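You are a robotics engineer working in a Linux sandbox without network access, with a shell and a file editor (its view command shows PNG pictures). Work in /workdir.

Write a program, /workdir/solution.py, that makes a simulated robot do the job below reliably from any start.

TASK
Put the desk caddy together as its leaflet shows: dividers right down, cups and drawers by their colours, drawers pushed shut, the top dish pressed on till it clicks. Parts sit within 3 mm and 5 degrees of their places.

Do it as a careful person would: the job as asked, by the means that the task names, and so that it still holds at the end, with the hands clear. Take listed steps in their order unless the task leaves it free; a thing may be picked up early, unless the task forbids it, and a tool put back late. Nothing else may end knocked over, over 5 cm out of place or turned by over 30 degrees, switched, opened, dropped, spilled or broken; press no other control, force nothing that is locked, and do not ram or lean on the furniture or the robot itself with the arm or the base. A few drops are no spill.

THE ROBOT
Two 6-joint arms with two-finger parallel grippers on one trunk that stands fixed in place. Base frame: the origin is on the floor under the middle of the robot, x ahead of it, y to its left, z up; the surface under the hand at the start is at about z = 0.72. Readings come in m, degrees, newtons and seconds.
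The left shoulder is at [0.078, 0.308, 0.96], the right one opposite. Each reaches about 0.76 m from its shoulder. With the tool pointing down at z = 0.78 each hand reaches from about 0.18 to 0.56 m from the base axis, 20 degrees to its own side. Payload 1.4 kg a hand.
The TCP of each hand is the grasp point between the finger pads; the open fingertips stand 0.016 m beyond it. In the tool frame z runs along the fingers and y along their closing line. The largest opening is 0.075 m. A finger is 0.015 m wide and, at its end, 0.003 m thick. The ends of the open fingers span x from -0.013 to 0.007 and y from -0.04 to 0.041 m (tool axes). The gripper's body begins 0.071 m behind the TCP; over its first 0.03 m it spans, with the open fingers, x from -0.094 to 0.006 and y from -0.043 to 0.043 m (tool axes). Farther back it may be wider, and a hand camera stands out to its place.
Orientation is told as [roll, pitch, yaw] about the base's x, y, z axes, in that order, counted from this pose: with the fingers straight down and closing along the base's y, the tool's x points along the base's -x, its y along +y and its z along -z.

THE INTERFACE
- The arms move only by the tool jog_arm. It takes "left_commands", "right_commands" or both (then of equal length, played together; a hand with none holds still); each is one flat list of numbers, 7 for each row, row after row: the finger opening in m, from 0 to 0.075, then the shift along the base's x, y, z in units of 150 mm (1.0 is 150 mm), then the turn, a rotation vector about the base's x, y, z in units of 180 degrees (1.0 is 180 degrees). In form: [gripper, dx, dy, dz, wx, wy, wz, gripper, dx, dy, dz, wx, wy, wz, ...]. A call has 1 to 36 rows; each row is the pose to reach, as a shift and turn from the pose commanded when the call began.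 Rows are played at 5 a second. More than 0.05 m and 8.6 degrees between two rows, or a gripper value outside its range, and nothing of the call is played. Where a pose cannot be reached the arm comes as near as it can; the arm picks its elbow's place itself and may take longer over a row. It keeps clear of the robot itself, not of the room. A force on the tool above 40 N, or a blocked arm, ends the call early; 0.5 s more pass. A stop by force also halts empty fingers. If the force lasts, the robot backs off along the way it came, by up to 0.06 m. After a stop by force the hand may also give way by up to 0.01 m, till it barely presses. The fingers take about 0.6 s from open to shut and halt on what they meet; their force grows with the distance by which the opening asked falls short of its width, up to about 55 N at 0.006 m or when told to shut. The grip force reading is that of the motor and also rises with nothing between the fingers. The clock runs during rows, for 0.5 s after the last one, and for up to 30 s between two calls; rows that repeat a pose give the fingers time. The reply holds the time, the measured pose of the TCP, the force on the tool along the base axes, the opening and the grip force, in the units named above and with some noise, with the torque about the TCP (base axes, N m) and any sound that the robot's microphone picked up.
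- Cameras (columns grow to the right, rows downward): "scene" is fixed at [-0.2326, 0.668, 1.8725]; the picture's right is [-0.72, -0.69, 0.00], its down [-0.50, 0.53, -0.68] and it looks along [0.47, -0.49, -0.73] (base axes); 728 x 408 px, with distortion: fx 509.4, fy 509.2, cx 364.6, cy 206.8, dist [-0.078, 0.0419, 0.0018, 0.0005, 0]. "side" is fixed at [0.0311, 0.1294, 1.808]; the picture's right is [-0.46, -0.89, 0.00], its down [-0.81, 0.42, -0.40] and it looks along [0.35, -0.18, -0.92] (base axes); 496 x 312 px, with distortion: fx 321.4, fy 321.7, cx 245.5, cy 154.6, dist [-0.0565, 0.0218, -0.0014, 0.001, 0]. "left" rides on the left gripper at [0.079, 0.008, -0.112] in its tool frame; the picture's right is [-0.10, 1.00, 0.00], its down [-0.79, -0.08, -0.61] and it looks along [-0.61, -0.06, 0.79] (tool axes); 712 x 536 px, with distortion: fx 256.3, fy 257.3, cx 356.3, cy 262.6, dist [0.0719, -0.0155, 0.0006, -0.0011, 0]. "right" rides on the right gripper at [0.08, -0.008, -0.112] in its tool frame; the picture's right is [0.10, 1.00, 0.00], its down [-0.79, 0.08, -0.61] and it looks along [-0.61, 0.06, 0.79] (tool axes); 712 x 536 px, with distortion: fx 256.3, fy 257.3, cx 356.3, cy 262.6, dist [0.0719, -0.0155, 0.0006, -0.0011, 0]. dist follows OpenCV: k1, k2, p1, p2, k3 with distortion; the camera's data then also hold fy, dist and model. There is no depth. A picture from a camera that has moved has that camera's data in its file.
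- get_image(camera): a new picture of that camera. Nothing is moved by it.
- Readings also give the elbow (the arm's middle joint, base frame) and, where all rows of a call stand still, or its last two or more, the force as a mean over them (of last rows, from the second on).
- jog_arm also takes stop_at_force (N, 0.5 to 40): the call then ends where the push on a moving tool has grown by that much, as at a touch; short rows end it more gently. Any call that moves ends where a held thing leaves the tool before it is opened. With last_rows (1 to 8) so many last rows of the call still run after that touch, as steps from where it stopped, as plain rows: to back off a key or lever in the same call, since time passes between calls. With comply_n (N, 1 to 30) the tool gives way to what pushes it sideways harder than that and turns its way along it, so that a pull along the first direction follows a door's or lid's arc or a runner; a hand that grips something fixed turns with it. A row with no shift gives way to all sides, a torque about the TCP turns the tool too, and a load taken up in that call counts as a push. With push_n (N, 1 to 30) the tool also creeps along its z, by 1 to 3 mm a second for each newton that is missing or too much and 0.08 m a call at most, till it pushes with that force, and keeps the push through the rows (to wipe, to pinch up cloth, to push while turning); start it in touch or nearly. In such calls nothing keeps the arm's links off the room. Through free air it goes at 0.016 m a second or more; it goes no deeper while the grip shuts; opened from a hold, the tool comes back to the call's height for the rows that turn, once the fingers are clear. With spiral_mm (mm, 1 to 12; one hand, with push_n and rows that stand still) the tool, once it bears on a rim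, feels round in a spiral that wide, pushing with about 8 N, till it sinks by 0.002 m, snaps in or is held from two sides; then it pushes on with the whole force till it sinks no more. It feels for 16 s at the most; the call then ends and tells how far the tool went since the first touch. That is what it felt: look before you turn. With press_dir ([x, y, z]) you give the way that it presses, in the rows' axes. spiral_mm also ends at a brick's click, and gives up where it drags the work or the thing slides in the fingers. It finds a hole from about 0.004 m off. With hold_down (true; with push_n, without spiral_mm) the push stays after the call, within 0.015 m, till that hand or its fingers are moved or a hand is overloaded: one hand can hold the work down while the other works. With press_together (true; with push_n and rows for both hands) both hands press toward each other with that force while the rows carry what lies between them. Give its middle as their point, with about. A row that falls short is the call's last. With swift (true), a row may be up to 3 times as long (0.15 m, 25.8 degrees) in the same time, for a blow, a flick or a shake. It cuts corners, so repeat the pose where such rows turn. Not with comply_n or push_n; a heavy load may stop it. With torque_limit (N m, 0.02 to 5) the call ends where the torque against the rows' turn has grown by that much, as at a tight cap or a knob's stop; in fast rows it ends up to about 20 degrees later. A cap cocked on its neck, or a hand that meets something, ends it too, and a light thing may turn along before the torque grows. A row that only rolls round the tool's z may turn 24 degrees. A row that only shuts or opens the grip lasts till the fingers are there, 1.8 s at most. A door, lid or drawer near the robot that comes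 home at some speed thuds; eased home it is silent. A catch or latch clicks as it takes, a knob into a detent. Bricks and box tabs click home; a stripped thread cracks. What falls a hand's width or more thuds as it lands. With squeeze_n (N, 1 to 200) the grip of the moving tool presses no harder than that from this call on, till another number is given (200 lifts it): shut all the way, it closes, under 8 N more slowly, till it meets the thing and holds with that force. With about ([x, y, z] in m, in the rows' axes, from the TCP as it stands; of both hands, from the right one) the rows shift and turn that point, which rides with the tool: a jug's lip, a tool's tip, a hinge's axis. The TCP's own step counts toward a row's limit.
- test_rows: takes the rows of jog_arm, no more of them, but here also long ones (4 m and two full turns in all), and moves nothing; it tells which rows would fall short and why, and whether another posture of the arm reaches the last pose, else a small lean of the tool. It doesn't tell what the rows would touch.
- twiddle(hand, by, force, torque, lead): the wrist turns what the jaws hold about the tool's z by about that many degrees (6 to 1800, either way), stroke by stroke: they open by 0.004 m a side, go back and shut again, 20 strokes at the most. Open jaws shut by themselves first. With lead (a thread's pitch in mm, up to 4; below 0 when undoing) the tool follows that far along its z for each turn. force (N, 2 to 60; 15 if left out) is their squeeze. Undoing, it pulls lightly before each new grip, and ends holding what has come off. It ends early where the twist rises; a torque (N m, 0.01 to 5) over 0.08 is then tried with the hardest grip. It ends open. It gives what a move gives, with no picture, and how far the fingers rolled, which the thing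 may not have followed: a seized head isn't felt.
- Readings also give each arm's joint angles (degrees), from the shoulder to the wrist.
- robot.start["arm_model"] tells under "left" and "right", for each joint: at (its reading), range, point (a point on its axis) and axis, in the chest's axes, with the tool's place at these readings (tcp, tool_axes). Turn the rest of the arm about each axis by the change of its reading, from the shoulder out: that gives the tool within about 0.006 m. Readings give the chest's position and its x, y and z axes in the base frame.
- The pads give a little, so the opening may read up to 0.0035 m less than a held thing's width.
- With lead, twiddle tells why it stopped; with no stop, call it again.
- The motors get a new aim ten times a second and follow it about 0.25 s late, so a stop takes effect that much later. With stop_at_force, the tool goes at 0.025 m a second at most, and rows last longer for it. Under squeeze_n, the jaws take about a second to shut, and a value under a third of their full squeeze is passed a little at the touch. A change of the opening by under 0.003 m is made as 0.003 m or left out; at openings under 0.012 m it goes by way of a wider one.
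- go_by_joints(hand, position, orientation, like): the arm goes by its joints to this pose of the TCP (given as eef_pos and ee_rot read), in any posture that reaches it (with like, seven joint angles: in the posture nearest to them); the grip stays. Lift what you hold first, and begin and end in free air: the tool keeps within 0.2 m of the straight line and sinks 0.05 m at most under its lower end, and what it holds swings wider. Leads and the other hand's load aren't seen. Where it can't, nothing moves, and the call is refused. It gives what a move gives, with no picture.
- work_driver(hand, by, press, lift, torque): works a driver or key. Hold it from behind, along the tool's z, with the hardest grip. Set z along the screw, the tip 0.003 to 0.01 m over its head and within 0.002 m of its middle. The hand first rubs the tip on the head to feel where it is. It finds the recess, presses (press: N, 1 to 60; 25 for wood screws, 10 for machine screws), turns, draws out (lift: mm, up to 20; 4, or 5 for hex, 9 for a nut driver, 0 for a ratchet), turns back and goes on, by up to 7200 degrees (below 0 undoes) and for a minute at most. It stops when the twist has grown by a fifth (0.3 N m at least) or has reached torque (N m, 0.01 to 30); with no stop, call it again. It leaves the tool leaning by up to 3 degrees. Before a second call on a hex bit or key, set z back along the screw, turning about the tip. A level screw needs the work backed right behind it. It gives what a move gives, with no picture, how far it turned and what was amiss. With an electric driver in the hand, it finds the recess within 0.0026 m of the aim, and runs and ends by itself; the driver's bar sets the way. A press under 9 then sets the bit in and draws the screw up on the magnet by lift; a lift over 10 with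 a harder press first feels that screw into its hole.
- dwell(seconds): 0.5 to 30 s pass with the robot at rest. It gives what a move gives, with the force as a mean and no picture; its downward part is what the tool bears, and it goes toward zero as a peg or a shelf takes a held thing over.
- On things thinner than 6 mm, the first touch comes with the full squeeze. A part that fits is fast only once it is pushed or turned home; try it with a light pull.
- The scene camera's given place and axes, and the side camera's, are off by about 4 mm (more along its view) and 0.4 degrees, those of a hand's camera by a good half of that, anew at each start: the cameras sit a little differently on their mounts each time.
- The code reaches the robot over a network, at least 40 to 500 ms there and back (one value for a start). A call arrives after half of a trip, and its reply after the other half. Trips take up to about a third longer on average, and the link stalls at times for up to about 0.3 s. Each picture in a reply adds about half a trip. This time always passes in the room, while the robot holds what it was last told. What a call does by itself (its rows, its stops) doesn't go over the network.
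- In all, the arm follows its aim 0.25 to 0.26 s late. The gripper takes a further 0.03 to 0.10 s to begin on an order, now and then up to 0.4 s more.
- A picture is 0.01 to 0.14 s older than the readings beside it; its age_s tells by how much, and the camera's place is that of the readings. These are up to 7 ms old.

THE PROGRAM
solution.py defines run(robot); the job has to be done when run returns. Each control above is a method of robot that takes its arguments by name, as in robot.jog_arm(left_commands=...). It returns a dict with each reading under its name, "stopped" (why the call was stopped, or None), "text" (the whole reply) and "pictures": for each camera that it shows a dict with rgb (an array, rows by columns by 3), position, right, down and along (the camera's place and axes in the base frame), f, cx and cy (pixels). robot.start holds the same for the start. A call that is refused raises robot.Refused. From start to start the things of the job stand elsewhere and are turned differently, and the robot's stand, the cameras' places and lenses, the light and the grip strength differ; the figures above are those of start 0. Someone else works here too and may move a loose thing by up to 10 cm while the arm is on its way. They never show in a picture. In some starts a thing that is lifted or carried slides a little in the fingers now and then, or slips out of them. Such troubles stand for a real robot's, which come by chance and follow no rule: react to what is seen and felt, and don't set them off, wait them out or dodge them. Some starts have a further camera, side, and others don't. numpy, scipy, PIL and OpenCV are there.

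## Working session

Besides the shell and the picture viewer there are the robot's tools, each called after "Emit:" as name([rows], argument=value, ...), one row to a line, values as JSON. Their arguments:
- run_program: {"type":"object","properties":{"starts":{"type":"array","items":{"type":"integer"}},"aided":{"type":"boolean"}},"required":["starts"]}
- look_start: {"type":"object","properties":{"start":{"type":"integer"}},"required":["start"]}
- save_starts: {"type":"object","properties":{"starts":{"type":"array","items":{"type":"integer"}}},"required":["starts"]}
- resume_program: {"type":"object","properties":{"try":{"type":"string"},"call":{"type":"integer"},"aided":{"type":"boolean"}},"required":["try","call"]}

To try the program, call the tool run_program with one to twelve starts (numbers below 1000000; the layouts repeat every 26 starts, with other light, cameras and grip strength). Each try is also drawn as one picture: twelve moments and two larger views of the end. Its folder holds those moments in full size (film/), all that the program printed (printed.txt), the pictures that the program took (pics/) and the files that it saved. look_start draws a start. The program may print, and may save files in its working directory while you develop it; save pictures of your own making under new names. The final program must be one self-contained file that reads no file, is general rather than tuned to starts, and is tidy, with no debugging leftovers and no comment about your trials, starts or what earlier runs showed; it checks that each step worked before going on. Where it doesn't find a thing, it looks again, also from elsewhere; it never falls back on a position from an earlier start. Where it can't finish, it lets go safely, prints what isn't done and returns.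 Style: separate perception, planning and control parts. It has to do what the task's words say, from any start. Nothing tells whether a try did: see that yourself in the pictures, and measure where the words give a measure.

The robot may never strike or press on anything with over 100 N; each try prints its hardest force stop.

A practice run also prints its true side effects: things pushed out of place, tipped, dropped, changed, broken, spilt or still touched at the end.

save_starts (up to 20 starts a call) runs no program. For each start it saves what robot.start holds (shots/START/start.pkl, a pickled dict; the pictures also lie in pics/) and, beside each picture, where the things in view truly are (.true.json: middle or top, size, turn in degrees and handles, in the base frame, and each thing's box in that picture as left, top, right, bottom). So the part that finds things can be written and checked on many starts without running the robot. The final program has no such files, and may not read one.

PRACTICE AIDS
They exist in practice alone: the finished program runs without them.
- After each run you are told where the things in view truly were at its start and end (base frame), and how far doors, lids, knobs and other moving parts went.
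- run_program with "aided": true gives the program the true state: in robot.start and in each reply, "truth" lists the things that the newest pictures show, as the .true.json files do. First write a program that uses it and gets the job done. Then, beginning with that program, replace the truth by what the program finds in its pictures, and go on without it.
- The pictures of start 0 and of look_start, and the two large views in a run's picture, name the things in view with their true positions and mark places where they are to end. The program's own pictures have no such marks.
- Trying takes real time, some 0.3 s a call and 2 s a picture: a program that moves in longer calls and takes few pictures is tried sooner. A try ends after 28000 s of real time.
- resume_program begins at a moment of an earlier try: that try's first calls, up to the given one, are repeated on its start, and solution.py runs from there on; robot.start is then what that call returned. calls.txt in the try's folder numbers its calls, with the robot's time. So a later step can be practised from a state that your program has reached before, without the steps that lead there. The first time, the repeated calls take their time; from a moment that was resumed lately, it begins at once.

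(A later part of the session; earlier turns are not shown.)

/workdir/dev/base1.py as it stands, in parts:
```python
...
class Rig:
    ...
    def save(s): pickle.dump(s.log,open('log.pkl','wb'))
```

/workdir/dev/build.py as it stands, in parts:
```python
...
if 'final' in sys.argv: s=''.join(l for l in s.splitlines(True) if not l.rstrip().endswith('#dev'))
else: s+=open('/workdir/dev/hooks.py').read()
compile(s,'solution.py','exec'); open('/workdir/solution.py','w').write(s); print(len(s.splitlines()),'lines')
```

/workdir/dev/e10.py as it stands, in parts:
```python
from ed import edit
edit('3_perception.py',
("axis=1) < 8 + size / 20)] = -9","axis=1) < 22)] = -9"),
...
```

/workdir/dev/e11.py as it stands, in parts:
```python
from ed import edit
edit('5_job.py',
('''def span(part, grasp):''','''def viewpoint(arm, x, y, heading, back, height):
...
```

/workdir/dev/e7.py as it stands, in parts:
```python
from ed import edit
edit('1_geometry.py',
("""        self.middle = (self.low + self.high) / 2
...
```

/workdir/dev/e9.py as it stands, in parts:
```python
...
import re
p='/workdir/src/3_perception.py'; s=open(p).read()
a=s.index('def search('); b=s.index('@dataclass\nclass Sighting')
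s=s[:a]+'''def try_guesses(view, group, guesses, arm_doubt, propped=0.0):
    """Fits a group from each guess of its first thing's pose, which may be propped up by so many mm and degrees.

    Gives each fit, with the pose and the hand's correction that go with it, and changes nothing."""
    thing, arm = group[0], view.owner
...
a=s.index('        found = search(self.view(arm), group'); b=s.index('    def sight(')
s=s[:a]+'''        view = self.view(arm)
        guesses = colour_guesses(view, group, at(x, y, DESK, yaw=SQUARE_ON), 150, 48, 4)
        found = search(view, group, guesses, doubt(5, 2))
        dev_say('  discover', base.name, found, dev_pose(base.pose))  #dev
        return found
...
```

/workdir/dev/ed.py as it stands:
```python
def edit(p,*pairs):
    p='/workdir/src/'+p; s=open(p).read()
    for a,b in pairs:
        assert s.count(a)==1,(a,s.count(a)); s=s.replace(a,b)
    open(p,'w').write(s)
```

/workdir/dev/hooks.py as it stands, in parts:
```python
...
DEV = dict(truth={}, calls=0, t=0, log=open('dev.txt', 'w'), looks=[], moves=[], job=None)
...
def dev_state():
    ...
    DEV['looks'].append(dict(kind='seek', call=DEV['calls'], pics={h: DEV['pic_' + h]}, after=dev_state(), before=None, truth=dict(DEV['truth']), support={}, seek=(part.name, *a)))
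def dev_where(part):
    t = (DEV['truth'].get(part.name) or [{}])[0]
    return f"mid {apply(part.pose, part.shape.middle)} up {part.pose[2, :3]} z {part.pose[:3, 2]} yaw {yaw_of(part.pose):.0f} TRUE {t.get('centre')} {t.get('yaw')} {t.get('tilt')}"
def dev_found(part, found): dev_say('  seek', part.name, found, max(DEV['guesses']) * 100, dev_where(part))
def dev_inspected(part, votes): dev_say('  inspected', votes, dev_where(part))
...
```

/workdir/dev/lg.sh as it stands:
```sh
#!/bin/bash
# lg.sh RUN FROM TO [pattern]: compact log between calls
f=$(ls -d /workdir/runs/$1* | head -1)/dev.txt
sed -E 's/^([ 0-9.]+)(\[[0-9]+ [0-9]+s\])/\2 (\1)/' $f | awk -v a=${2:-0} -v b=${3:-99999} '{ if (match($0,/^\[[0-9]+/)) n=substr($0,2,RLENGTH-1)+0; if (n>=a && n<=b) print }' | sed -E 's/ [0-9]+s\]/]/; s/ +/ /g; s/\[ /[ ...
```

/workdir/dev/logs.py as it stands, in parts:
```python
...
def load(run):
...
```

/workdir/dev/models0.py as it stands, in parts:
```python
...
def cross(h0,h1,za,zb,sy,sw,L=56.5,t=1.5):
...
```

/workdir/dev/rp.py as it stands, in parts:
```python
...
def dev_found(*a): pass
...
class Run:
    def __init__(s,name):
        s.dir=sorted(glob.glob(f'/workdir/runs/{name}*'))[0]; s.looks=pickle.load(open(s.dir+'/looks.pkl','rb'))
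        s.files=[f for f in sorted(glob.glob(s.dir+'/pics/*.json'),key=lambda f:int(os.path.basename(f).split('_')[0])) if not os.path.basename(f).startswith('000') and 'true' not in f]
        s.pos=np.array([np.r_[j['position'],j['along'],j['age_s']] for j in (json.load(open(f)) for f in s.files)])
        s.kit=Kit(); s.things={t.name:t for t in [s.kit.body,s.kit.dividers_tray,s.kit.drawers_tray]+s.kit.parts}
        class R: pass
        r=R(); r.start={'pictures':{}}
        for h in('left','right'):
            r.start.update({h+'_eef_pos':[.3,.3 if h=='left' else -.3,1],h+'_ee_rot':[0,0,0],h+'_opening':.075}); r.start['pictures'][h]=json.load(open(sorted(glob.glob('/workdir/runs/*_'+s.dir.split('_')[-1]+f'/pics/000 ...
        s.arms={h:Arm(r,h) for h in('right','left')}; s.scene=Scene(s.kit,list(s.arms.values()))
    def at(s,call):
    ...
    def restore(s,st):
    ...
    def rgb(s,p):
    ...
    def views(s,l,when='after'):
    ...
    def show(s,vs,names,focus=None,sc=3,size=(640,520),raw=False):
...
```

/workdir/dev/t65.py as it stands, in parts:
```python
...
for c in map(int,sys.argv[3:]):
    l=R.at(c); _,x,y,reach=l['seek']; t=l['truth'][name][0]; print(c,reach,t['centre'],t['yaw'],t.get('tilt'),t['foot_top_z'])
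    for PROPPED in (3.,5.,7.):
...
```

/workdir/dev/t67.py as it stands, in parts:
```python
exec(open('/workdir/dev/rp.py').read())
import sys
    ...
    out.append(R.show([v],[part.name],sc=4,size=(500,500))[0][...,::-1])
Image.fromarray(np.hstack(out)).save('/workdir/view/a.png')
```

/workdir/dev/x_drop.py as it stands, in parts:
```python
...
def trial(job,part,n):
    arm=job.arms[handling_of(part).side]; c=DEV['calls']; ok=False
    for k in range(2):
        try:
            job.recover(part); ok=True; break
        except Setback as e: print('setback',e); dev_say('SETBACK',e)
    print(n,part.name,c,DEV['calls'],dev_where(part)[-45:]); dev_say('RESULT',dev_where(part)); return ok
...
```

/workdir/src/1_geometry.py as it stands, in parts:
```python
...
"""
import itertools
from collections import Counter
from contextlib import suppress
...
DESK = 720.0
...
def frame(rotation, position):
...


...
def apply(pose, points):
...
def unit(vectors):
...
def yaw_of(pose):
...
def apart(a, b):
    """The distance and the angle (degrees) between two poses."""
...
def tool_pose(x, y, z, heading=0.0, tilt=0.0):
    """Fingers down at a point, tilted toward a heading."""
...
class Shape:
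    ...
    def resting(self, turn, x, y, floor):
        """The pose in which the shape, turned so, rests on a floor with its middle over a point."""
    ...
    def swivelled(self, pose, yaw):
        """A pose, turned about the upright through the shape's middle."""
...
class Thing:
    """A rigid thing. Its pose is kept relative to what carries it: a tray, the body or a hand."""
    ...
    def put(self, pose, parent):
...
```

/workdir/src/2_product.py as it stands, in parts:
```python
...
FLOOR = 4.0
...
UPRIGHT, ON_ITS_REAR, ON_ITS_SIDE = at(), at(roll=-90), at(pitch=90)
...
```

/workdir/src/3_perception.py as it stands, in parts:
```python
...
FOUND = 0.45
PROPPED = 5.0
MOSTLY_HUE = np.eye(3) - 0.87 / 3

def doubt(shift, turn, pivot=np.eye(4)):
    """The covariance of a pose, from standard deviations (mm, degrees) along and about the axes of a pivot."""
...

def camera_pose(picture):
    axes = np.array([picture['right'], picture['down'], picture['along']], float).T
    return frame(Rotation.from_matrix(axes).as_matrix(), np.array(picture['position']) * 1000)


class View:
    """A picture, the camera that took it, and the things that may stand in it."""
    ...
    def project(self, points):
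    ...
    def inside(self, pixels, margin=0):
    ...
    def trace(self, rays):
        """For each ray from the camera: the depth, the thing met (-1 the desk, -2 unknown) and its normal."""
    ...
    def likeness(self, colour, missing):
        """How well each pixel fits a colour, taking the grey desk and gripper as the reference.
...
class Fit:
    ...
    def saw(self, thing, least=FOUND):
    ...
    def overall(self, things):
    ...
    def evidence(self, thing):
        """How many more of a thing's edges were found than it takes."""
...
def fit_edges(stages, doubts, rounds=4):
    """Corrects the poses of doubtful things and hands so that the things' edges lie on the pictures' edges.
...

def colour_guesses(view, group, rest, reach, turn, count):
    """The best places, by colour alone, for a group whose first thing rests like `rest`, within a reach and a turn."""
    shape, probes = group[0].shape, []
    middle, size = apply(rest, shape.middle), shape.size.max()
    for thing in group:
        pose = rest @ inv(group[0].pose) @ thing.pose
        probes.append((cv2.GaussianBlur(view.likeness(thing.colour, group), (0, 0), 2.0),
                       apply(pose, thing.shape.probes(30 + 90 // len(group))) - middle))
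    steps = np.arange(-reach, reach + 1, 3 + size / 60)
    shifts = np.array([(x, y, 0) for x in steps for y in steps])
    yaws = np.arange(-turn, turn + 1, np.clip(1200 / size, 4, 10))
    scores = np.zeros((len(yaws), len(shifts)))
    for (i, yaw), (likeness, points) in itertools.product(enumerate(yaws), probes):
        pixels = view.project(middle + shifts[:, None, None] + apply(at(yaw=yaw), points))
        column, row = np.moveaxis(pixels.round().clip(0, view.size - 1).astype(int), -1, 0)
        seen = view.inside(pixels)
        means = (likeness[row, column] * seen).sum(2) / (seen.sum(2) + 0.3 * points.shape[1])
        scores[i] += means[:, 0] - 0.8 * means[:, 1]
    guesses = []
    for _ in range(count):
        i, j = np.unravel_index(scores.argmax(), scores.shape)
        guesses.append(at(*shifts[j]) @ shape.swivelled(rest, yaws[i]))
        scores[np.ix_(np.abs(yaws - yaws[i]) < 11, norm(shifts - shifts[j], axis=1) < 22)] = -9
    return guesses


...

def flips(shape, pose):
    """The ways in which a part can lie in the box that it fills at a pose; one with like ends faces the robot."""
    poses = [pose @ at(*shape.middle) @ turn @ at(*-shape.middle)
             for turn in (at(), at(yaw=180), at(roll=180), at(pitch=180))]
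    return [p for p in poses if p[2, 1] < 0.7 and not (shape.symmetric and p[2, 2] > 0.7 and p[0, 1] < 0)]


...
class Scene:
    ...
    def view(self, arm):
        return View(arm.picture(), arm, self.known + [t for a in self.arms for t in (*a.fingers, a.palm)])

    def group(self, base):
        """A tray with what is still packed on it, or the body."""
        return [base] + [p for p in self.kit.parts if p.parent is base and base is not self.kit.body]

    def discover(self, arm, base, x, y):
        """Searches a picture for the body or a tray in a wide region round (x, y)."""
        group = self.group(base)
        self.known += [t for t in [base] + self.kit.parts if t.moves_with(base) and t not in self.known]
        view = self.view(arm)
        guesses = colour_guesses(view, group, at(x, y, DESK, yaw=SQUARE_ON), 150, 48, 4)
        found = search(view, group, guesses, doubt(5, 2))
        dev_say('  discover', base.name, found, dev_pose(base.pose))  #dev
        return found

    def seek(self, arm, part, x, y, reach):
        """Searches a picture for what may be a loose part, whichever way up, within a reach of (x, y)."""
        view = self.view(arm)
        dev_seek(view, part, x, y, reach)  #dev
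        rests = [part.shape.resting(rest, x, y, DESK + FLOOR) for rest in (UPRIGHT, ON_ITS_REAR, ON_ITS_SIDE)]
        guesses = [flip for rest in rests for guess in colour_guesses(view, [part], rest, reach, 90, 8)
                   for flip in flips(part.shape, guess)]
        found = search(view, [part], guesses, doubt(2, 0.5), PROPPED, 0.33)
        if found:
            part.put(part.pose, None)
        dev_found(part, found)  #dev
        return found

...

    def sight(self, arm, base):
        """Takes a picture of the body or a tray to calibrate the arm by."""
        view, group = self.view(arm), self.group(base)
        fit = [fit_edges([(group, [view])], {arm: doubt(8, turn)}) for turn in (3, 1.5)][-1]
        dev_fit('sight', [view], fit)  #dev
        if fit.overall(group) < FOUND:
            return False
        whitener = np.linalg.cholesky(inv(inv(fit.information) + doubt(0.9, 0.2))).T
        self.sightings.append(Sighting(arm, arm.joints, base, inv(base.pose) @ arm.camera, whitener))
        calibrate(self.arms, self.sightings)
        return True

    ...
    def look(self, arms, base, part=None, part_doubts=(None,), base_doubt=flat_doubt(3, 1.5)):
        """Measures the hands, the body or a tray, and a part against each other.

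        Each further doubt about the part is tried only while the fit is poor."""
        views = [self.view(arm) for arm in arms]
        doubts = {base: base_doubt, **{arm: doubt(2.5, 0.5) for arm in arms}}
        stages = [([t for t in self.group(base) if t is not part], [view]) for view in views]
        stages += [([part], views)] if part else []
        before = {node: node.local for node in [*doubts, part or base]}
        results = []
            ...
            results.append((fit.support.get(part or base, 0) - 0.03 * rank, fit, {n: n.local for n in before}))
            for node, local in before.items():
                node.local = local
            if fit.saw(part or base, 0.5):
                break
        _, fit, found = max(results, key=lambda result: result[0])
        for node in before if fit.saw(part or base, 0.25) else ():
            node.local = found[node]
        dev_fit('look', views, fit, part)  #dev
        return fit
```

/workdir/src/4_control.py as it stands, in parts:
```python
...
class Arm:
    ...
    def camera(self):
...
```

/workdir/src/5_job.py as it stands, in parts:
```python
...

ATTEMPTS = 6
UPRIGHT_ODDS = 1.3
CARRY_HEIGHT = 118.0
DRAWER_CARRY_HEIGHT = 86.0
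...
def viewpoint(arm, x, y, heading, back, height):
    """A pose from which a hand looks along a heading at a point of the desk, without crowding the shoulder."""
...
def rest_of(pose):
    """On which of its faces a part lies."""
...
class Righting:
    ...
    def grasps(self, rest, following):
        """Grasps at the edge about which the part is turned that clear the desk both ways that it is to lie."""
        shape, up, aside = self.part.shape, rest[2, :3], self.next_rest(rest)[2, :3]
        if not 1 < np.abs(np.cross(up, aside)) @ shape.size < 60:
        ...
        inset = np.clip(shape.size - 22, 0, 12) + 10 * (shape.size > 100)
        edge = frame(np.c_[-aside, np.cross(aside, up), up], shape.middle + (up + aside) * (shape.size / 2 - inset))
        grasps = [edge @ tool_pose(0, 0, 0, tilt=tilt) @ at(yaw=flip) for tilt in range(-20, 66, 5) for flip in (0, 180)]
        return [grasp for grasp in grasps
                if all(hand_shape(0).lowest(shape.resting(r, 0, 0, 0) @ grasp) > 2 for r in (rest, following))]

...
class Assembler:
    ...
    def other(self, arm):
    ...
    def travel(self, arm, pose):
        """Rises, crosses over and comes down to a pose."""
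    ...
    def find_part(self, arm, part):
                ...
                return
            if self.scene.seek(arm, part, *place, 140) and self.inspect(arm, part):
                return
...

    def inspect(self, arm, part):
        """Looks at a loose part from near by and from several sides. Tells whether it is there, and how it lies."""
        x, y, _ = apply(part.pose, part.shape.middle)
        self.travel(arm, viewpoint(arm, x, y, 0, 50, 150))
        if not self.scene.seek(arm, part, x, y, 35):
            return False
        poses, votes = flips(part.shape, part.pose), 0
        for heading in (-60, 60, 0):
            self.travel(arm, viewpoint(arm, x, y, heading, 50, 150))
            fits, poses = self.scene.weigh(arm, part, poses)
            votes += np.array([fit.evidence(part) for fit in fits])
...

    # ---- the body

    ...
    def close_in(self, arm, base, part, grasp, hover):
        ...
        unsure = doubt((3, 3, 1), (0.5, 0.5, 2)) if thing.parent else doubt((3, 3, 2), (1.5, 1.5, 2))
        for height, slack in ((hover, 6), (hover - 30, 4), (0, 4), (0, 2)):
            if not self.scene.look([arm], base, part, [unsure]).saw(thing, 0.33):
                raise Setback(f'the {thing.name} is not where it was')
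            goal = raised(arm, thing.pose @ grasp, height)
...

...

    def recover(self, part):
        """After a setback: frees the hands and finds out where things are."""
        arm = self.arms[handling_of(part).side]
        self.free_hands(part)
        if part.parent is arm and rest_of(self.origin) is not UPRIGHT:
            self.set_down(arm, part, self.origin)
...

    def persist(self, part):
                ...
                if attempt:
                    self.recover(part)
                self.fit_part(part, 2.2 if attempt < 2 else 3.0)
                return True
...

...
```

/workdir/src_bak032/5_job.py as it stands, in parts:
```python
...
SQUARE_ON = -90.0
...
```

```bash
cd /workdir/dev; cat > t71.py <<'EOF'
exec(open('/workdir/dev/rp.py').read())
import sys
def overlap(v,part,likeness):
    origin=v.owner.camera[:3,3]
    grid=np.mgrid[-1:1:50j,-1:1:50j,0:1].reshape(3,-1).T*part.shape.size.max()
    rays=unit(apply(part.pose,part.shape.middle)+grid@v.owner.camera[:3,:3].T-origin)
    pixels=v.project(origin+100*rays); keep=v.inside(pixels)
    covered=v.trace(rays[keep])[1]==v.things.index(part)
    shown=likeness[tuple(pixels[keep].round().astype(int).T[::-1])]>0.2
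    return (covered&shown).sum()/((covered|shown).sum()+1)
name=sys.argv[2]
R=Run(sys.argv[1]); part=R.things[name]; out=[]
for c in map(int,sys.argv[3:]):
    l=R.at(c); _,x,y,reach=l['seek']; t=l['truth'][name][0]; print(c,reach,t['centre'],t['yaw'],t.get('tilt'),t['foot_top_z'])
    v=R.views(l)[0]; R.scene.view=lambda a:v; G=[]; t0=time.time(); lk=v.likeness(part.colour,[part])
    def dev_guess(thing,fit,group): G.append((float(fit.overall(group)),thing.pose,overlap(v,part,lk),v.owner.local))
    R.scene.seek(v.owner,part,x,y,min(reach,90))
    for key in (0,2):
        G.sort(key=lambda g:-g[key])
        for o,P,ov,_ in G[:5]: print('   ',key,f"{o:.2f} ov {ov:.2f} {apply(P,part.shape.middle).round()} up{P[2,:3].round(2)} z{P[:2,2].round(1)}")
        part.put(G[0][1],None); v.owner.local=G[0][3]; out.append(R.show([v],[part.name],sc=4,size=(400,400))[0][...,::-1])
    u=v.project(apply(part.pose,part.shape.middle)).astype(int); m=np.pad(lk,50)[u[1]:u[1]+100,u[0]:u[0]+100][::-1,::-1]
    out.append(np.repeat(cv2.resize((m*255).astype(np.uint8),(400,400))[...,None],3,2))
Image.fromarray(np.vstack([np.hstack(out[i:i+3]) for i in range(0,len(out),3)])).save('/workdir/view/a.png')
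EOF
OMP_NUM_THREADS=1 python3 t71.py 038_start95 'pink cup' 276 307 338
```

```text
276 35 [0.478, -0.181, 0.745] -100.0 84 [0.718, 0.773]
    0 0.48 ov 0.50 [ 491. -170.  745.] up[-0.04 -0.97  0.23] z[-0.2 -1. ]
    0 0.38 ov 0.63 [ 463. -176.  765.] up[-0.03  0.19 -0.98] z[-0.2  0. ]
    0 0.38 ov 0.41 [ 471. -188.  746.] up[ 1.   -0.03  0.07] z[ 1.  -0.1]
    0 0.38 ov 0.63 [ 463. -175.  765.] up[ 0.03 -0.19 -0.98] z[-0.2  0. ]
    0 0.38 ov 0.62 [ 462. -175.  765.] up[ 0.03 -0.19 -0.98] z[-0.2  0. ]
    2 0.36 ov 0.65 [ 473. -178.  751.] up[ 0.24 -0.97  0.05] z[ 1.  -0.1]
    2 0.36 ov 0.64 [ 471. -179.  754.] up[ 0.04 -1.    0.07] z[ 1.  -0.1]
    2 0.34 ov 0.64 [ 464. -177.  765.] up[-0.   -0.21 -0.98] z[-0.2  0. ]
    2 0.32 ov 0.63 [ 476. -179.  748.] up[-0.08 -0.99 -0.14] z[-1.   0.1]
    2 0.38 ov 0.63 [ 463. -176.  765.] up[-0.03  0.19 -0.98] z[-0.2  0. ]
307 35 [0.478, -0.181, 0.745] -99.0 84 [0.718, 0.773]
    0 0.43 ov 0.45 [ 496. -169.  740.] up[-0.08 -0.97  0.22] z[-0.2 -1. ]
    0 0.42 ov 0.60 [ 478. -178.  743.] up[ 0.24 -0.97  0.11] z[ 1.  -0.1]
    0 0.41 ov 0.60 [ 478. -178.  743.] up[ 0.24 -0.97  0.11] z[ 1.  -0.1]
    0 0.38 ov 0.38 [ 450. -188.  760.] up[-1.    0.06  0.01] z[ 1.  -0.1]
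    0 0.38 ov 0.38 [ 454. -188.  756.] up[ 1.   -0.06  0.05] z[ 1.  -0.1]
    2 0.31 ov 0.61 [ 470. -178.  749.] up[ 0.17 -0.98  0.05] z[ 1.  -0.1]
    2 0.41 ov 0.60 [ 478. -178.  743.] up[ 0.24 -0.97  0.11] z[ 1.  -0.1]
    2 0.42 ov 0.60 [ 478. -178.  743.] up[ 0.24 -0.97  0.11] z[ 1.  -0.1]
    2 0.33 ov 0.59 [ 476. -178.  744.] up[-0.18 -0.97 -0.14] z[-1.   0.1]
    2 0.34 ov 0.59 [ 462. -177.  763.] up[ 0.14 -0.11 -0.98] z[-0.1  0.1]
338 35 [0.478, -0.181, 0.745] -99.0 84 [0.718, 0.773]
    0 0.51 ov 0.42 [ 477. -168.  742.] up[1.   0.   0.04] z[-0.2 -1. ]
    0 0.47 ov 0.50 [ 498. -168.  737.] up[-0.03 -0.97  0.24] z[-0.1 -1. ]
    0 0.43 ov 0.66 [ 472. -177.  753.] up[ 0.05 -1.    0.04] z[ 1.  -0.1]
    0 0.42 ov 0.44 [ 492. -167.  746.] up[ 1.   -0.03  0.  ] z[-0.1  1. ]
    0 0.42 ov 0.44 [ 492. -167.  746.] up[-1.    0.03 -0.  ] z[-0.1  1. ]
    2 0.40 ov 0.70 [ 474. -175.  749.] up[ 0.23 -0.97  0.05] z[ 1.  -0.1]
    2 0.43 ov 0.66 [ 472. -177.  753.] up[ 0.05 -1.    0.04] z[ 1.  -0.1]
    2 0.40 ov 0.66 [ 461. -173.  765.] up[ 0.04 -0.19 -0.98] z[-0.2  0. ]
    2 0.39 ov 0.66 [ 461. -173.  766.] up[ 0.05 -0.19 -0.98] z[-0.2  0. ]
    2 0.40 ov 0.66 [ 461. -173.  766.] up[-0.05  0.19 -0.98] z[-0.2  0. ]
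```

View /workdir/view/a.png

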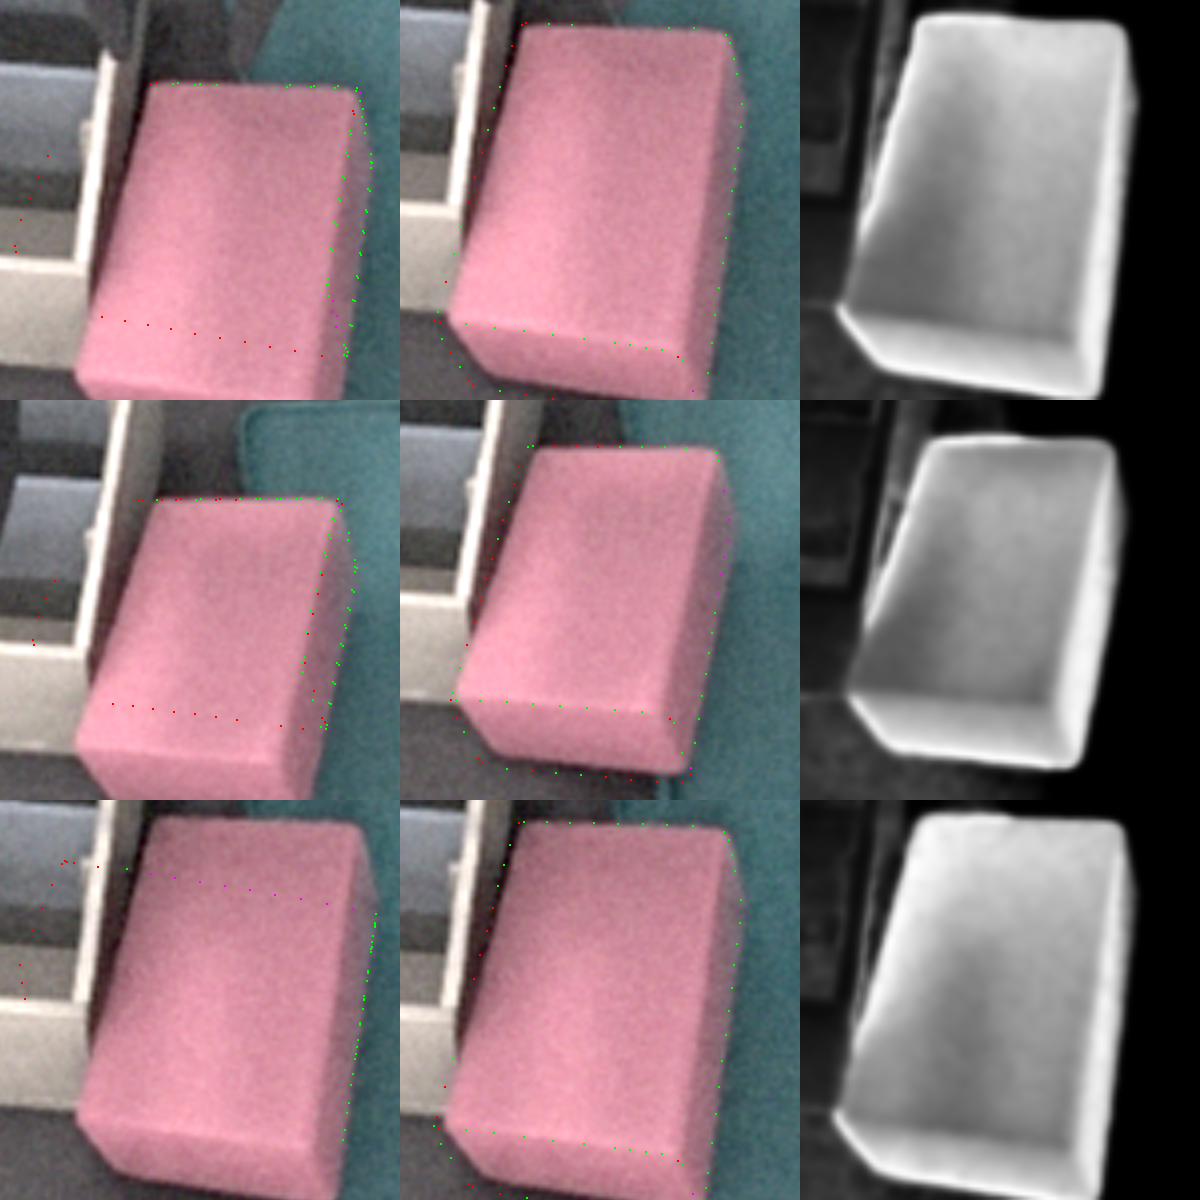

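```bash
cd /workdir/dev; cat > /tmp/e.py <<'EOF'
from ed import edit
s=open('/workdir/src/3_perception.py').read()
a=s.index('def colour_guesses('); b=s.index('def flips(')
s=s[:a]+'''def colour_guesses(views, group, rest, reach, turn, count):
    """The best places, by colour alone, for a group whose first thing rests like `rest`, within a reach and a turn."""
    shape, probes = group[0].shape, []
    middle, size = apply(rest, shape.middle), shape.size.max()
    for view, thing in itertools.product(views, group):
        pose = rest @ inv(group[0].pose) @ thing.pose
        probes.append((view, cv2.GaussianBlur(view.likeness(thing.colour, group), (0, 0), 2.0),
                       apply(pose, thing.shape.probes(30 + 90 // len(group))) - middle))
    steps = np.arange(-reach, reach + 1, 3 + size / 60)
    shifts = np.array([(x, y, 0) for x in steps for y in steps])
    yaws = np.arange(-turn, turn + 1, np.clip(1200 / size, 4, 10))
    scores = np.zeros((len(yaws), len(shifts)))
    for (i, yaw), (view, likeness, points) in itertools.product(enumerate(yaws), probes):
        pixels = view.project(middle + shifts[:, None, None] + apply(at(yaw=yaw), points))
        column, row = np.moveaxis(pixels.round().clip(0, view.size - 1).astype(int), -1, 0)
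        seen = view.inside(pixels)
        means = (likeness[row, column] * seen).sum(2) / (seen.sum(2) + 0.3 * points.shape[1])
        scores[i] += means[:, 0] - 0.8 * means[:, 1]
    guesses = []
    for _ in range(count):
        i, j = np.unravel_index(scores.argmax(), scores.shape)
        guesses.append(at(*shifts[j]) @ shape.swivelled(rest, yaws[i]))
        scores[np.ix_(np.abs(yaws - yaws[i]) < 11, norm(shifts - shifts[j], axis=1) < 22)] = -9
    return guesses


def search(views, group, guesses, arm_doubt, merit, least, propped=0.0):
    """Fits a group from each guess of its first thing's pose, which may be propped up by so many mm and degrees.

    Keeps the fit of most merit if that is enough, and tells whether it is."""
    thing, hands = group[0], {view.owner: arm_doubt for view in views}
    before, results = {node: node.local for node in (thing, *hands)}, []
    for guess in guesses:
        thing.put(guess, thing.parent)
        level = inv(guess) @ at(*apply(guess, thing.shape.middle))
        fit = fit_edges([(group, views)], {thing: doubt((7, 7, propped), (propped, propped, 5), level), **hands}, 5)
        results.append((merit(fit), {node: node.local for node in before}))
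        dev_guess(thing, fit, group, results[-1][0])  #dev
        restore(before)
    best, found = max(results, key=lambda result: result[0])
    restore(found if best >= least else before)
    return best >= least


'''+s[b:]
a=s.index('    def seek('); b=s.index('    def sight(')
s=s[:a]+'''    def seek(self, views, part, x, y, reach, merit, least):
        """Searches some views for a loose part, whichever way up, within a reach of (x, y)."""
        rests = [part.shape.resting(rest, x, y, DESK + FLOOR) for rest in (UPRIGHT, ON_ITS_REAR, ON_ITS_SIDE)]
        guesses = [flip for rest in rests for guess in colour_guesses(views, [part], rest, reach, 90, GUESSES)
                   for flip in flips(part.shape, guess)]
        found = search(views, [part], guesses, doubt(2, 0.5), merit, least, PROPPED)
        if found:
            part.put(part.pose, None)
        dev_found(part, found)  #dev
        return found

    def spot(self, arm, part, x, y):
        """Searches a picture for what may be a loose part, in a wide region round (x, y)."""
        return self.seek([self.snapshot(arm)], part, x, y, 140, lambda fit: fit.overall([part]), 0.33)

    def recognise(self, views, part):
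        """Tells from near views of several sides whether a spotted part is there, and finds out how it lies."""
        def merit(fit):
            return fit.evidence(part) * (UPRIGHT_ODDS if part.pose[2, 2] > 0.7 else 1)
        return self.seek(views, part, *apply(part.pose, part.shape.middle)[:2], 35, merit, 5)

'''+s[b:]
open('/workdir/src/3_perception.py','w').write(s)
edit('3_perception.py',
("PROPPED = 5.0\n","PROPPED = 6.0\nGUESSES = 6\nUPRIGHT_ODDS = 1.3\n"),
("""        guesses = colour_guesses(view, group, at(x, y, DESK, yaw=SQUARE_ON), 150, 48, 4)
        found = search(view, group, guesses, doubt(5, 2))
""","""        guesses = colour_guesses(views, group, at(x, y, DESK, yaw=SQUARE_ON), 150, 48, 4)
        found = search(views, group, guesses, doubt(5, 2), lambda fit: fit.overall(group), FOUND)
"""),
("""        view = self.view(arm)
        guesses = colour_guesses(views""","""        views = [self.view(arm)]
        guesses = colour_guesses(views"""),
("""[t for a in self.arms for t in (*a.fingers, a.palm)])
""","""[t for a in self.arms for t in (*a.fingers, a.palm)])

    def snapshot(self, arm):
        \"\"\"A view that stays as it is when the arm moves on.\"\"\"
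        picture, twin = arm.picture(), copy.copy(arm)
        hand = [Thing(t.name, t.shape, t.colour, twin, t.local) for t in (*arm.fingers, arm.palm)]
        dev_seek(arm)  #dev
        return View(picture, twin, self.known + hand)
"""),
("""            for node, local in before.items():
                node.local = local
            if fit.saw(part or base, 0.5):""","""            restore(before)
            if fit.saw(part or base, 0.5):"""),
("""        for node in before if fit.saw(part or base, 0.25) else ():
            node.local = found[node]
""","""        restore(found if fit.saw(part or base, 0.25) else before)
"""),
("""def camera_pose(picture):""","""def restore(poses):
    for node, local in poses.items():
        node.local = local


def camera_pose(picture):"""),
)
edit('1_geometry.py',("import itertools\n","import copy\nimport itertools\n"))
s=open('/workdir/src/5_job.py').read()
a=s.index('    def inspect('); b=s.index('    # ---- the body')
s=s[:a]+'''    def inspect(self, arm, part):
        """Looks at a spotted part from near by and from several sides. Tells whether it is there."""
        x, y, _ = apply(part.pose, part.shape.middle)
        views = []
        for heading in (-60, 60, 0):
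            self.travel(arm, viewpoint(arm, x, y, heading, 50, 150))
            views.append(self.scene.snapshot(arm))
        return self.scene.recognise(views, part)

'''+s[b:]
open('/workdir/src/5_job.py','w').write(s)
edit('5_job.py',("UPRIGHT_ODDS = 1.3\n",""),("self.scene.seek(arm, part, *place, 140)","self.scene.spot(arm, part, *place)"))
h=open('hooks.py').read()
a=h.index('def dev_guess'); b=h.index('def dev_where')
h=h[:a]+'''def dev_guess(thing, fit, group, merit): DEV.setdefault('guesses', []).append(round(merit, 2))
def dev_seek(arm):
    DEV['guesses'] = []; h = arm.side
    DEV['looks'].append(dict(kind='snap', call=DEV['calls'], pics={h: DEV['pic_' + h]}, after=dev_state(), before=None, truth=dict(DEV['truth']), support={}))
'''+h[b:]
h=h.replace("max(DEV['guesses']) * 100","[float(g) for g in sorted(DEV['guesses'])[::-1][:4]]")
open('hooks.py','w').write(h)
EOF
PYTHONPATH=. python3 /tmp/e.py; python3 build.py
cat > t72.py <<'EOF'
exec(open('/workdir/dev/rp.py').read())
import sys
from multiprocessing import Pool
for kv in sys.argv[1:]: exec(kv)
cases=[]
for d in sorted(glob.glob('/workdir/runs/03[3-8]*')):
    if not os.path.exists(d+'/looks.pkl'): continue
    L=pickle.load(open(d+'/looks.pkl','rb'))
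    for i,l in enumerate(L):
        if l['kind']=='seek' and len(l['seek'])==4 and l['seek'][3]==35 and i+3<len(L) and all(k['kind']=='seek' and len(k['seek'])==2 for k in L[i+1:i+4]): cases.append((os.path.basename(d),i))
def one(c):
    R=Run(c[0]); l=R.looks[c[1]]; name,x,y,_=l['seek']; part=R.things[name]; views=[]
    for k in R.looks[c[1]+1:c[1]+4]:
        R.restore(k['after']); (h,p),=k['pics'].items(); p=dict(p,rgb=R.rgb(p)); R.arms[h].picture=lambda:p; views.append(R.scene.snapshot(R.arms[h]))
    G=[]; globals()['dev_guess']=lambda thing,fit,group,merit:G.append((merit,fit.support.get(thing,0),thing.pose))
    part.put(part.shape.resting(UPRIGHT,x,y,DESK),None); t0=time.time(); ok=R.scene.recognise(views,part); t=k['truth'][name][0]
    G.sort(key=lambda g:-g[0]); m,s,P=G[0]; other=next((g for g in G if apart(g[2],P)[1]>30 and apart(g[2]@at(yaw=180),P)[1]>30 or not part.shape.symmetric and apart(g[2],P)[1]>30),None)
    old=R.looks[min(c[1]+4,len(R.looks)-1)]; old=(old['before']['state'] if old['before'] else old['after'])['things'][name][1]
    return f"{c[0]} {k['call']} {name[:6]} {time.time()-t0:.0f}s {ok} {m:.0f}/{s:.2f} next {other[0]:.0f}/{other[1]:.2f} err {(apply(P,part.shape.middle)-np.array(t['centre'])*1e3).round()} up{P[2,:3].round(1)} yaw {yaw_of(P):.0f} true {t['yaw']:.0f} tilt {t.get('tilt')} old {apart(old,P)[1]:.0f}"
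print(len(cases))
with Pool(2) as p:
    for r in p.imap(one,cases): print(r,flush=True)
EOF
OMP_NUM_THREADS=1 timeout 570 python3 t72.py
```

```text
1812 lines
48
034_start77 278 pink c 14s True 77/0.81 next 42/0.62 err [-19. -22.  -0.] up[-1.  0.  0.] yaw 137 true -106 tilt 89 old 0
034_start77 306 pink c 14s True 99/0.69 next 36/0.60 err [-22. -21.   0.] up[0. 0. 1.] yaw -62 true 122 tilt 0 old 1
034_start77 337 pink c 13s True 52/0.67 next 31/0.59 err [-16. -18.   0.] up[ 0.1 -1.   0.1] yaw 27 true -150 tilt 82 old 1
034_start77 366 pink c 13s True 88/0.68 next 26/0.58 err [-18. -21.  -0.] up[ 0. -0.  1.] yaw 1 true -176 tilt 0 old 180
035_start77 278 pink c 14s True 81/0.81 next 42/0.61 err [-19. -21.  -0.] up[ 1. -0.  0.] yaw -45 true -106 tilt 89 old 1
035_start77 306 pink c 14s True 100/0.69 next 47/0.65 err [-21. -22.   0.] up[0. 0. 1.] yaw -151 true -148 tilt 0 old 1
035_start77 342 pink c 15s True 15/0.54 next -1/0.44 err [-13. -23.  -1.] up[ 0.2 -1.   0. ] yaw -105 true 78 tilt 88 old 91
035_start77 353 pink c 15s True 17/0.55 next -4/0.44 err [-13. -23.  -1.] up[ 0.2 -1.   0. ] yaw -105 true 78 tilt 88 old 113
035_start77 367 pink c 14s True 17/0.55 next -1/0.44 err [-12. -23.  -1.] up[ 0.2 -1.   0. ] yaw -105 true 78 tilt 88 old 91
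035_start77 385 pink c 14s True 17/0.55 next -3/0.44 err [-13. -23.  -0.] up[ 0.2 -1.   0. ] yaw -105 true 78 tilt 88 old 92
035_start77 396 pink c 14s True 19/0.55 next 0/0.45 err [-13. -23.  -0.] up[ 0.2 -1.   0. ] yaw -105 true 78 tilt 88 old 91
035_start77 428 pink c 13s True 8/0.49 next -17/0.36 err [-13. -23.   0.] up[-0. -1.  0.] yaw -99 true 84 tilt 89 old 1
036_start76 238 blue c 15s True 60/0.68 next 41/0.64 err [7. 4. 1.] up[-0. -1.  0.] yaw 58 true -123 tilt 89 old 1
036_start76 258 blue c 14s True 55/0.66 next 34/0.62 err [7. 4. 1.] up[-0. -1.  0.] yaw 58 true -123 tilt 89 old 1
036_start76 293 pink c 14s True 92/0.83 next 45/0.64 err [9. 7. 0.] up[-1.  0.  0.] yaw 57 true -151 tilt 89 old 180
036_start76 328 pink c 14s True 88/0.83 next 40/0.63 err [8. 7. 0.] up[-1.  0.  0.] yaw 59 true -150 tilt 89 old 179
036_start76 356 pink c 14s True 91/0.69 next 36/0.60 err [ 9.  6. -0.] up[0. 0. 1.] yaw -120 true -122 tilt 0 old 0
036_start76 421 pink c 13s False -14/0.29 next -18/0.31 err [ 475. -217.  730.] up[ 0.1  0.  -1. ] yaw -82 true 139 tilt 89 old 143
036_start76 458 red dr 14s True 171/0.71 next 112/0.76 err [-8.  8.  0.] up[-0.1  0.   1. ] yaw -60 true -62 tilt 4 old 0
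036_start76 493 red dr 14s True 145/0.69 next 94/0.72 err [-10.   6.   1.] up[-0.2  0.   1. ] yaw -47 true -48 tilt 10 old 0
036_start76 527 top di 14s True 147/0.77 next 83/0.73 err [-8. 12. -1.] up[ 0. -0.  1.] yaw -51 true -53 tilt 0 old 0
036_start76 560 top di 13s True 147/0.77 next 85/0.74 err [-7. 12. -1.] up[ 0. -0.  1.] yaw -52 true -54 tilt 0 old 0
036_start76 591 yellow 15s True 133/0.66 next 107/0.76 err [-6.  5.  0.] up[-0. -0.  1.] yaw -48 true -50 tilt 0 old 179
036_start76 619 yellow 16s True 100/0.62 next 83/0.71 err [-3.  3.  1.] up[-0.   0.2  1. ] yaw -1 true -2 tilt 9 old 179
036_start76 648 yellow 16s True 92/0.71 next 81/0.68 err [-5.  4.  1.] up[ 0. -1. -0.] yaw 0 true -1 tilt 90 old 1
036_start76 675 yellow 15s True 144/0.68 next 115/0.78 err [-5.  6.  0.] up[0. 0. 1.] yaw -60 true -61 tilt 0 old 180
036_start76 703 yellow 14s True 102/0.62 next 78/0.67 err [-3.  1.  1.] up[-0.1  0.1  1. ] yaw -37 true -39 tilt 9 old 1
036_start76 735 yellow 14s True 101/0.62 next 80/0.68 err [-4. -0.  1.] up[-0.2  0.1  1. ] yaw -64 true -66 tilt 10 old 180
037_start76 298 yellow 15s True 121/0.64 next 94/0.72 err [-4.  3.  1.] up[0.1 0.  1. ] yaw -122 true -124 tilt 5 old 0
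037_start76 330 yellow 15s True 129/0.64 next 100/0.71 err [-6.  3.  1.] up[-0. -0.  1.] yaw -103 true -105 tilt 0 old 0
037_start76 364 pink c 14s True 65/0.78 next 39/0.60 err [10.  6. -0.] up[-1.  -0.3  0. ] yaw -91 true -93 tilt 89 old 1
037_start76 391 pink c 11s True 75/0.87 next 46/0.69 err [ 8.  8. -1.] up[-1. -0.  0.] yaw -130 true -61 tilt 89 old 1
037_start76 422 pink c 13s True 76/0.67 next 25/0.60 err [ 9.  6. -1.] up[-0. -0.  1.] yaw -1 true -3 tilt 0 old 0
037_start76 455 pink c 13s True 23/0.60 next 11/0.50 err [11.  7.  0.] up[-0.2 -1.   0.1] yaw -76 true 102 tilt 86 old 3
037_start76 482 pink c 12s True 76/0.78 next 45/0.72 err [9. 6. 0.] up[ 0. -1.  0.] yaw 151 true -31 tilt 89 old 1
037_start76 511 pink c 13s True 72/0.66 next 30/0.61 err [ 9.  6. -0.] up[-0. -0.  1.] yaw 1 true 179 tilt 0 old 180
037_start76 545 red dr 14s True 187/0.75 next 125/0.80 err [-10.   8.   0.] up[-0. -0.  1.] yaw -96 true -98 tilt 0 old 0
037_start76 576 green  15s True 108/0.68 next 66/0.60 err [-10.  13.  -3.] up[-0. -0.  1.] yaw -76 true -78 tilt 0 old 1
038_start87 357 yellow 15s True 119/0.68 next 86/0.75 err [ 4.  3. -2.] up[-0. -0.  1.] yaw -91 true -91 tilt 0 old 0
038_start91 453 yellow 16s True 94/0.63 next 80/0.72 err [-18.  -0.  -1.] up[-0. -0.  1.] yaw -87 true -88 tilt 0 old 179
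038_start91 481 yellow 17s True 91/0.68 next 86/0.69 err [-18.  -0.  -1.] up[-0. -1. -0.] yaw 150 true 149 tilt 90 old 1
038_start91 508 yellow 16s True 127/0.66 next 115/0.77 err [-20.   0.  -0.] up[-0. -0.  1.] yaw -120 true -121 tilt 0 old 0
038_start91 604 green  16s True 131/0.74 next 87/0.63 err [-19.   3.  -1.] up[-0.  0.  1.] yaw -88 true -89 tilt 0 old 0
038_start95 282 pink c 13s True 24/0.59 next 14/0.56 err [-1.  4.  0.] up[ 0.2 -1.   0.1] yaw -98 true -100 tilt 84 old 92
038_start95 313 pink c 13s True 25/0.58 next 7/0.50 err [-1.  4. -0.] up[ 0.2 -1.   0.1] yaw -98 true -99 tilt 84 old 91
038_start95 344 pink c 13s True 21/0.56 next 7/0.48 err [-1.  4.  0.] up[ 0.2 -1.   0.1] yaw -98 true -99 tilt 84 old 92
038_start95 376 pink c 14s True 21/0.55 next -4/0.43 err [-1.  4. -0.] up[ 0.2 -1.   0. ] yaw -80 true -82 tilt 88 old 8
038_start95 394 pink c 13s True 13/0.52 next 6/0.49 err [-0.  4. -1.] up[ 0.2 -1.   0. ] yaw -80 true -82 tilt 88 old 1
```

```bash
cd /workdir/dev; cat > /tmp/e.py <<'EOF'
from ed import edit
edit('3_perception.py',("UPRIGHT_ODDS = 1.3","UPRIGHT_ODDS = 1.4"))
edit('5_job.py',
("ATTEMPTS = 6","ATTEMPTS = 8"),
("""        \"\"\"Grasps at the edge about which the part is turned that clear the desk both ways that it is to lie.\"\"\"
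""","""        \"\"\"Grasps that clear the desk both ways that the part is to lie: at its upper edge, or at either end.\"\"\"
"""),
("""        edge = frame(np.c_[-aside, np.cross(aside, up), up], shape.middle + (up + aside) * (shape.size / 2 - inset))
        grasps = [edge @ tool_pose(0, 0, 0, tilt=tilt) @ at(yaw=flip) for tilt in range(-20, 66, 5) for flip in (0, 180)]
""","""        edges = [frame(np.c_[-end, np.cross(end, up), up], shape.middle + (up + end) * (shape.size / 2 - inset))
                 for end in ((aside, -aside) if following is rest else (aside,))]
        grasps = [edge @ tool_pose(0, 0, 0, tilt=tilt) @ at(yaw=flip)
                  for edge, tilt, flip in itertools.product(edges, range(-20, 66, 5), (0, 180))]
"""),
("""        for height, slack in ((hover, 6), (hover - 30, 4), (0, 4), (0, 2)):
            if not self.scene.look([arm], base, part, [unsure]).saw(thing, 0.33):
""","""        least = 0.5 if thing.parent is self.kit.drawers_tray else 0.33
        for height, slack in ((hover, 6), (hover - 30, 4), (0, 4), (0, 2)):
            if not self.scene.look([arm], base, part, [unsure]).saw(thing, least):
"""),
("""    def recover(self, part):
        \"\"\"After a setback: frees the hands and finds out where things are.\"\"\"
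""","""    def recover(self, part, afresh):
        \"\"\"After a setback: frees the hands and finds out where things are. To begin afresh, puts the part back.\"\"\"
"""),
("""if part.parent is arm and rest_of(self.origin) is not UPRIGHT:""","""if part.parent is arm and (afresh or rest_of(self.origin) is not UPRIGHT):"""),
("""                    self.recover(part)
""","""                    self.recover(part, afresh=attempt % 3 == 2 and 'divider' not in part.name)
"""),
)
EOF
PYTHONPATH=. python3 /tmp/e.py; sed -i 's/job.recover(part)/job.recover(part,False)/' x_drop.py; W=200 ./lg.sh 038_start88 330 420 | head -60;
```

```text
[333] pushed 24 [6.5 1.9 -1.2 -0.5 0.9 0.9]
[336] look body=0.72/539 red dra=0.62/88 moved [0.1 -16.5 -0.3 0.6 -0.1 0.2] body [2.6 3 -1.7] | [0.1 -67.2 -0.3 0.6 -0.1 0.2] true [0.9 -66.4 -0.8] yaw 1 tilt 2
[339] pushed 24 [3.9 1.4 -0.5 -0.4 0.7 0.4]
[342] look body=0.73/499 red dra=0.62/80 moved [-0.1 -19.4 -0.2 0.5 -0.1 0.1] body [2.5 6.3 -2.1] | [-0.1 -62.6 -0.2 0.5 -0.1 0.1] true [1 -64.4 0.2] yaw 2 tilt 1
[345] pushed 24 [1.5 -0.6 1.1 0 0.1 0.2]
[348] look body=0.74/498 red dra=0.63/72 moved [-0.2 -6.5 -0.1 0.1 -0.2 -0] body [-0.1 0.8 -0.3] | [-0.2 -45.1 -0.1 0.1 -0.2 -0] true [0.8 -46.3 0.2] yaw 1
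[350] pushed 24 [0.6 -0.3 0.5 0.1 -0.2 -0.1]
[353] look body=0.73/507 red dra=0.64/64 moved [-0.2 -7.1 -0.2 0.2 -0.1 -0.1] | [-0.2 -28.2 -0.2 0.2 -0.1 -0.1] true [0.7 -29.1 0.2] yaw 1
[355] pushed 24 [1.1 -1.2 -0.7 -0.3 -0.1 0.1]
[358] look body=0.73/521 red dra=0.68/56 moved [0.1 -8.7 -0.2 0.2 -0.1 0.1] | [0.1 -12.9 -0.2 0.2 -0.1 0.1] true [-0.1 -14.1 0.2] yaw 1
[361] pushed 18.9 [1.8 -0.9 -0.5 0.1 -0.2 0.3]
[365] look body=0.67/599 red dra=0.60/73 moved [0 -5.4 0.1 0 0 0.1] body [2.4 4.6 -0.7] | [0 -5.4 0.1 0 0 0.1] true [-0.1 -6.1 0.2] yaw 1
[365] SEATED? red drawer 5.4 0.1 true [-0.1 -6.1 0.2] yaw 1
[365] SETBACK the red drawer is not right home
[373] look body=0.61/214
[378] look body=0.65/660 red dra=0.63/77 body [-0.3 1.6 0.1] | [0.1 -5.3 0 0.1 -0.1 0.1] true [-0.1 -6.1 0.2] yaw 1
[378] SEATED? red drawer 5.3 0.2 true [-0.1 -6.1 0.2] yaw 1
[381] look body=0.66/651 red dra=0.62/76 | [0 -5.4 0 0.1 -0.1 0.1] true [-0.1 -6.1 0.2] yaw 1
[384] pushed 11.4 [3.7 -0.1 -0.9 0 0.7 0.4]
[388] look body=0.66/693 red dra=0.69/60 body [1.2 0.9 -0.1] | [0 0.3 0.1 -0.2 0 0.1] true [0.3 -1 0.2] yaw 1
[388] SEATED? red drawer 0.3 0.2 true [0.3 -1 0.2] yaw 1
[388] body [549.6 -48.7 720 0 0 -97.6] 6.0 [547.1 -35.2 720 0 0 -90.1] 0.0
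[392] look body=0.72/431
[394] look body=0.68/531
[396] look body=0.66/606
[398] look body=0.64/648
[405] look body=0.71/424
[407] grasp yellow drawer lean 0 tilt 30.0 ease 34.9
[410] look drawers=0.62/348 yellow =0.76/159
[412] look drawers=0.59/418 yellow =0.76/161
[414] look drawers=0.56/419 yellow =0.80/129
[416] look drawers=0.51/354 yellow =0.69/165
[420] gripped 52.4 [1.3 1.8 0.3 0 0 -0]
```

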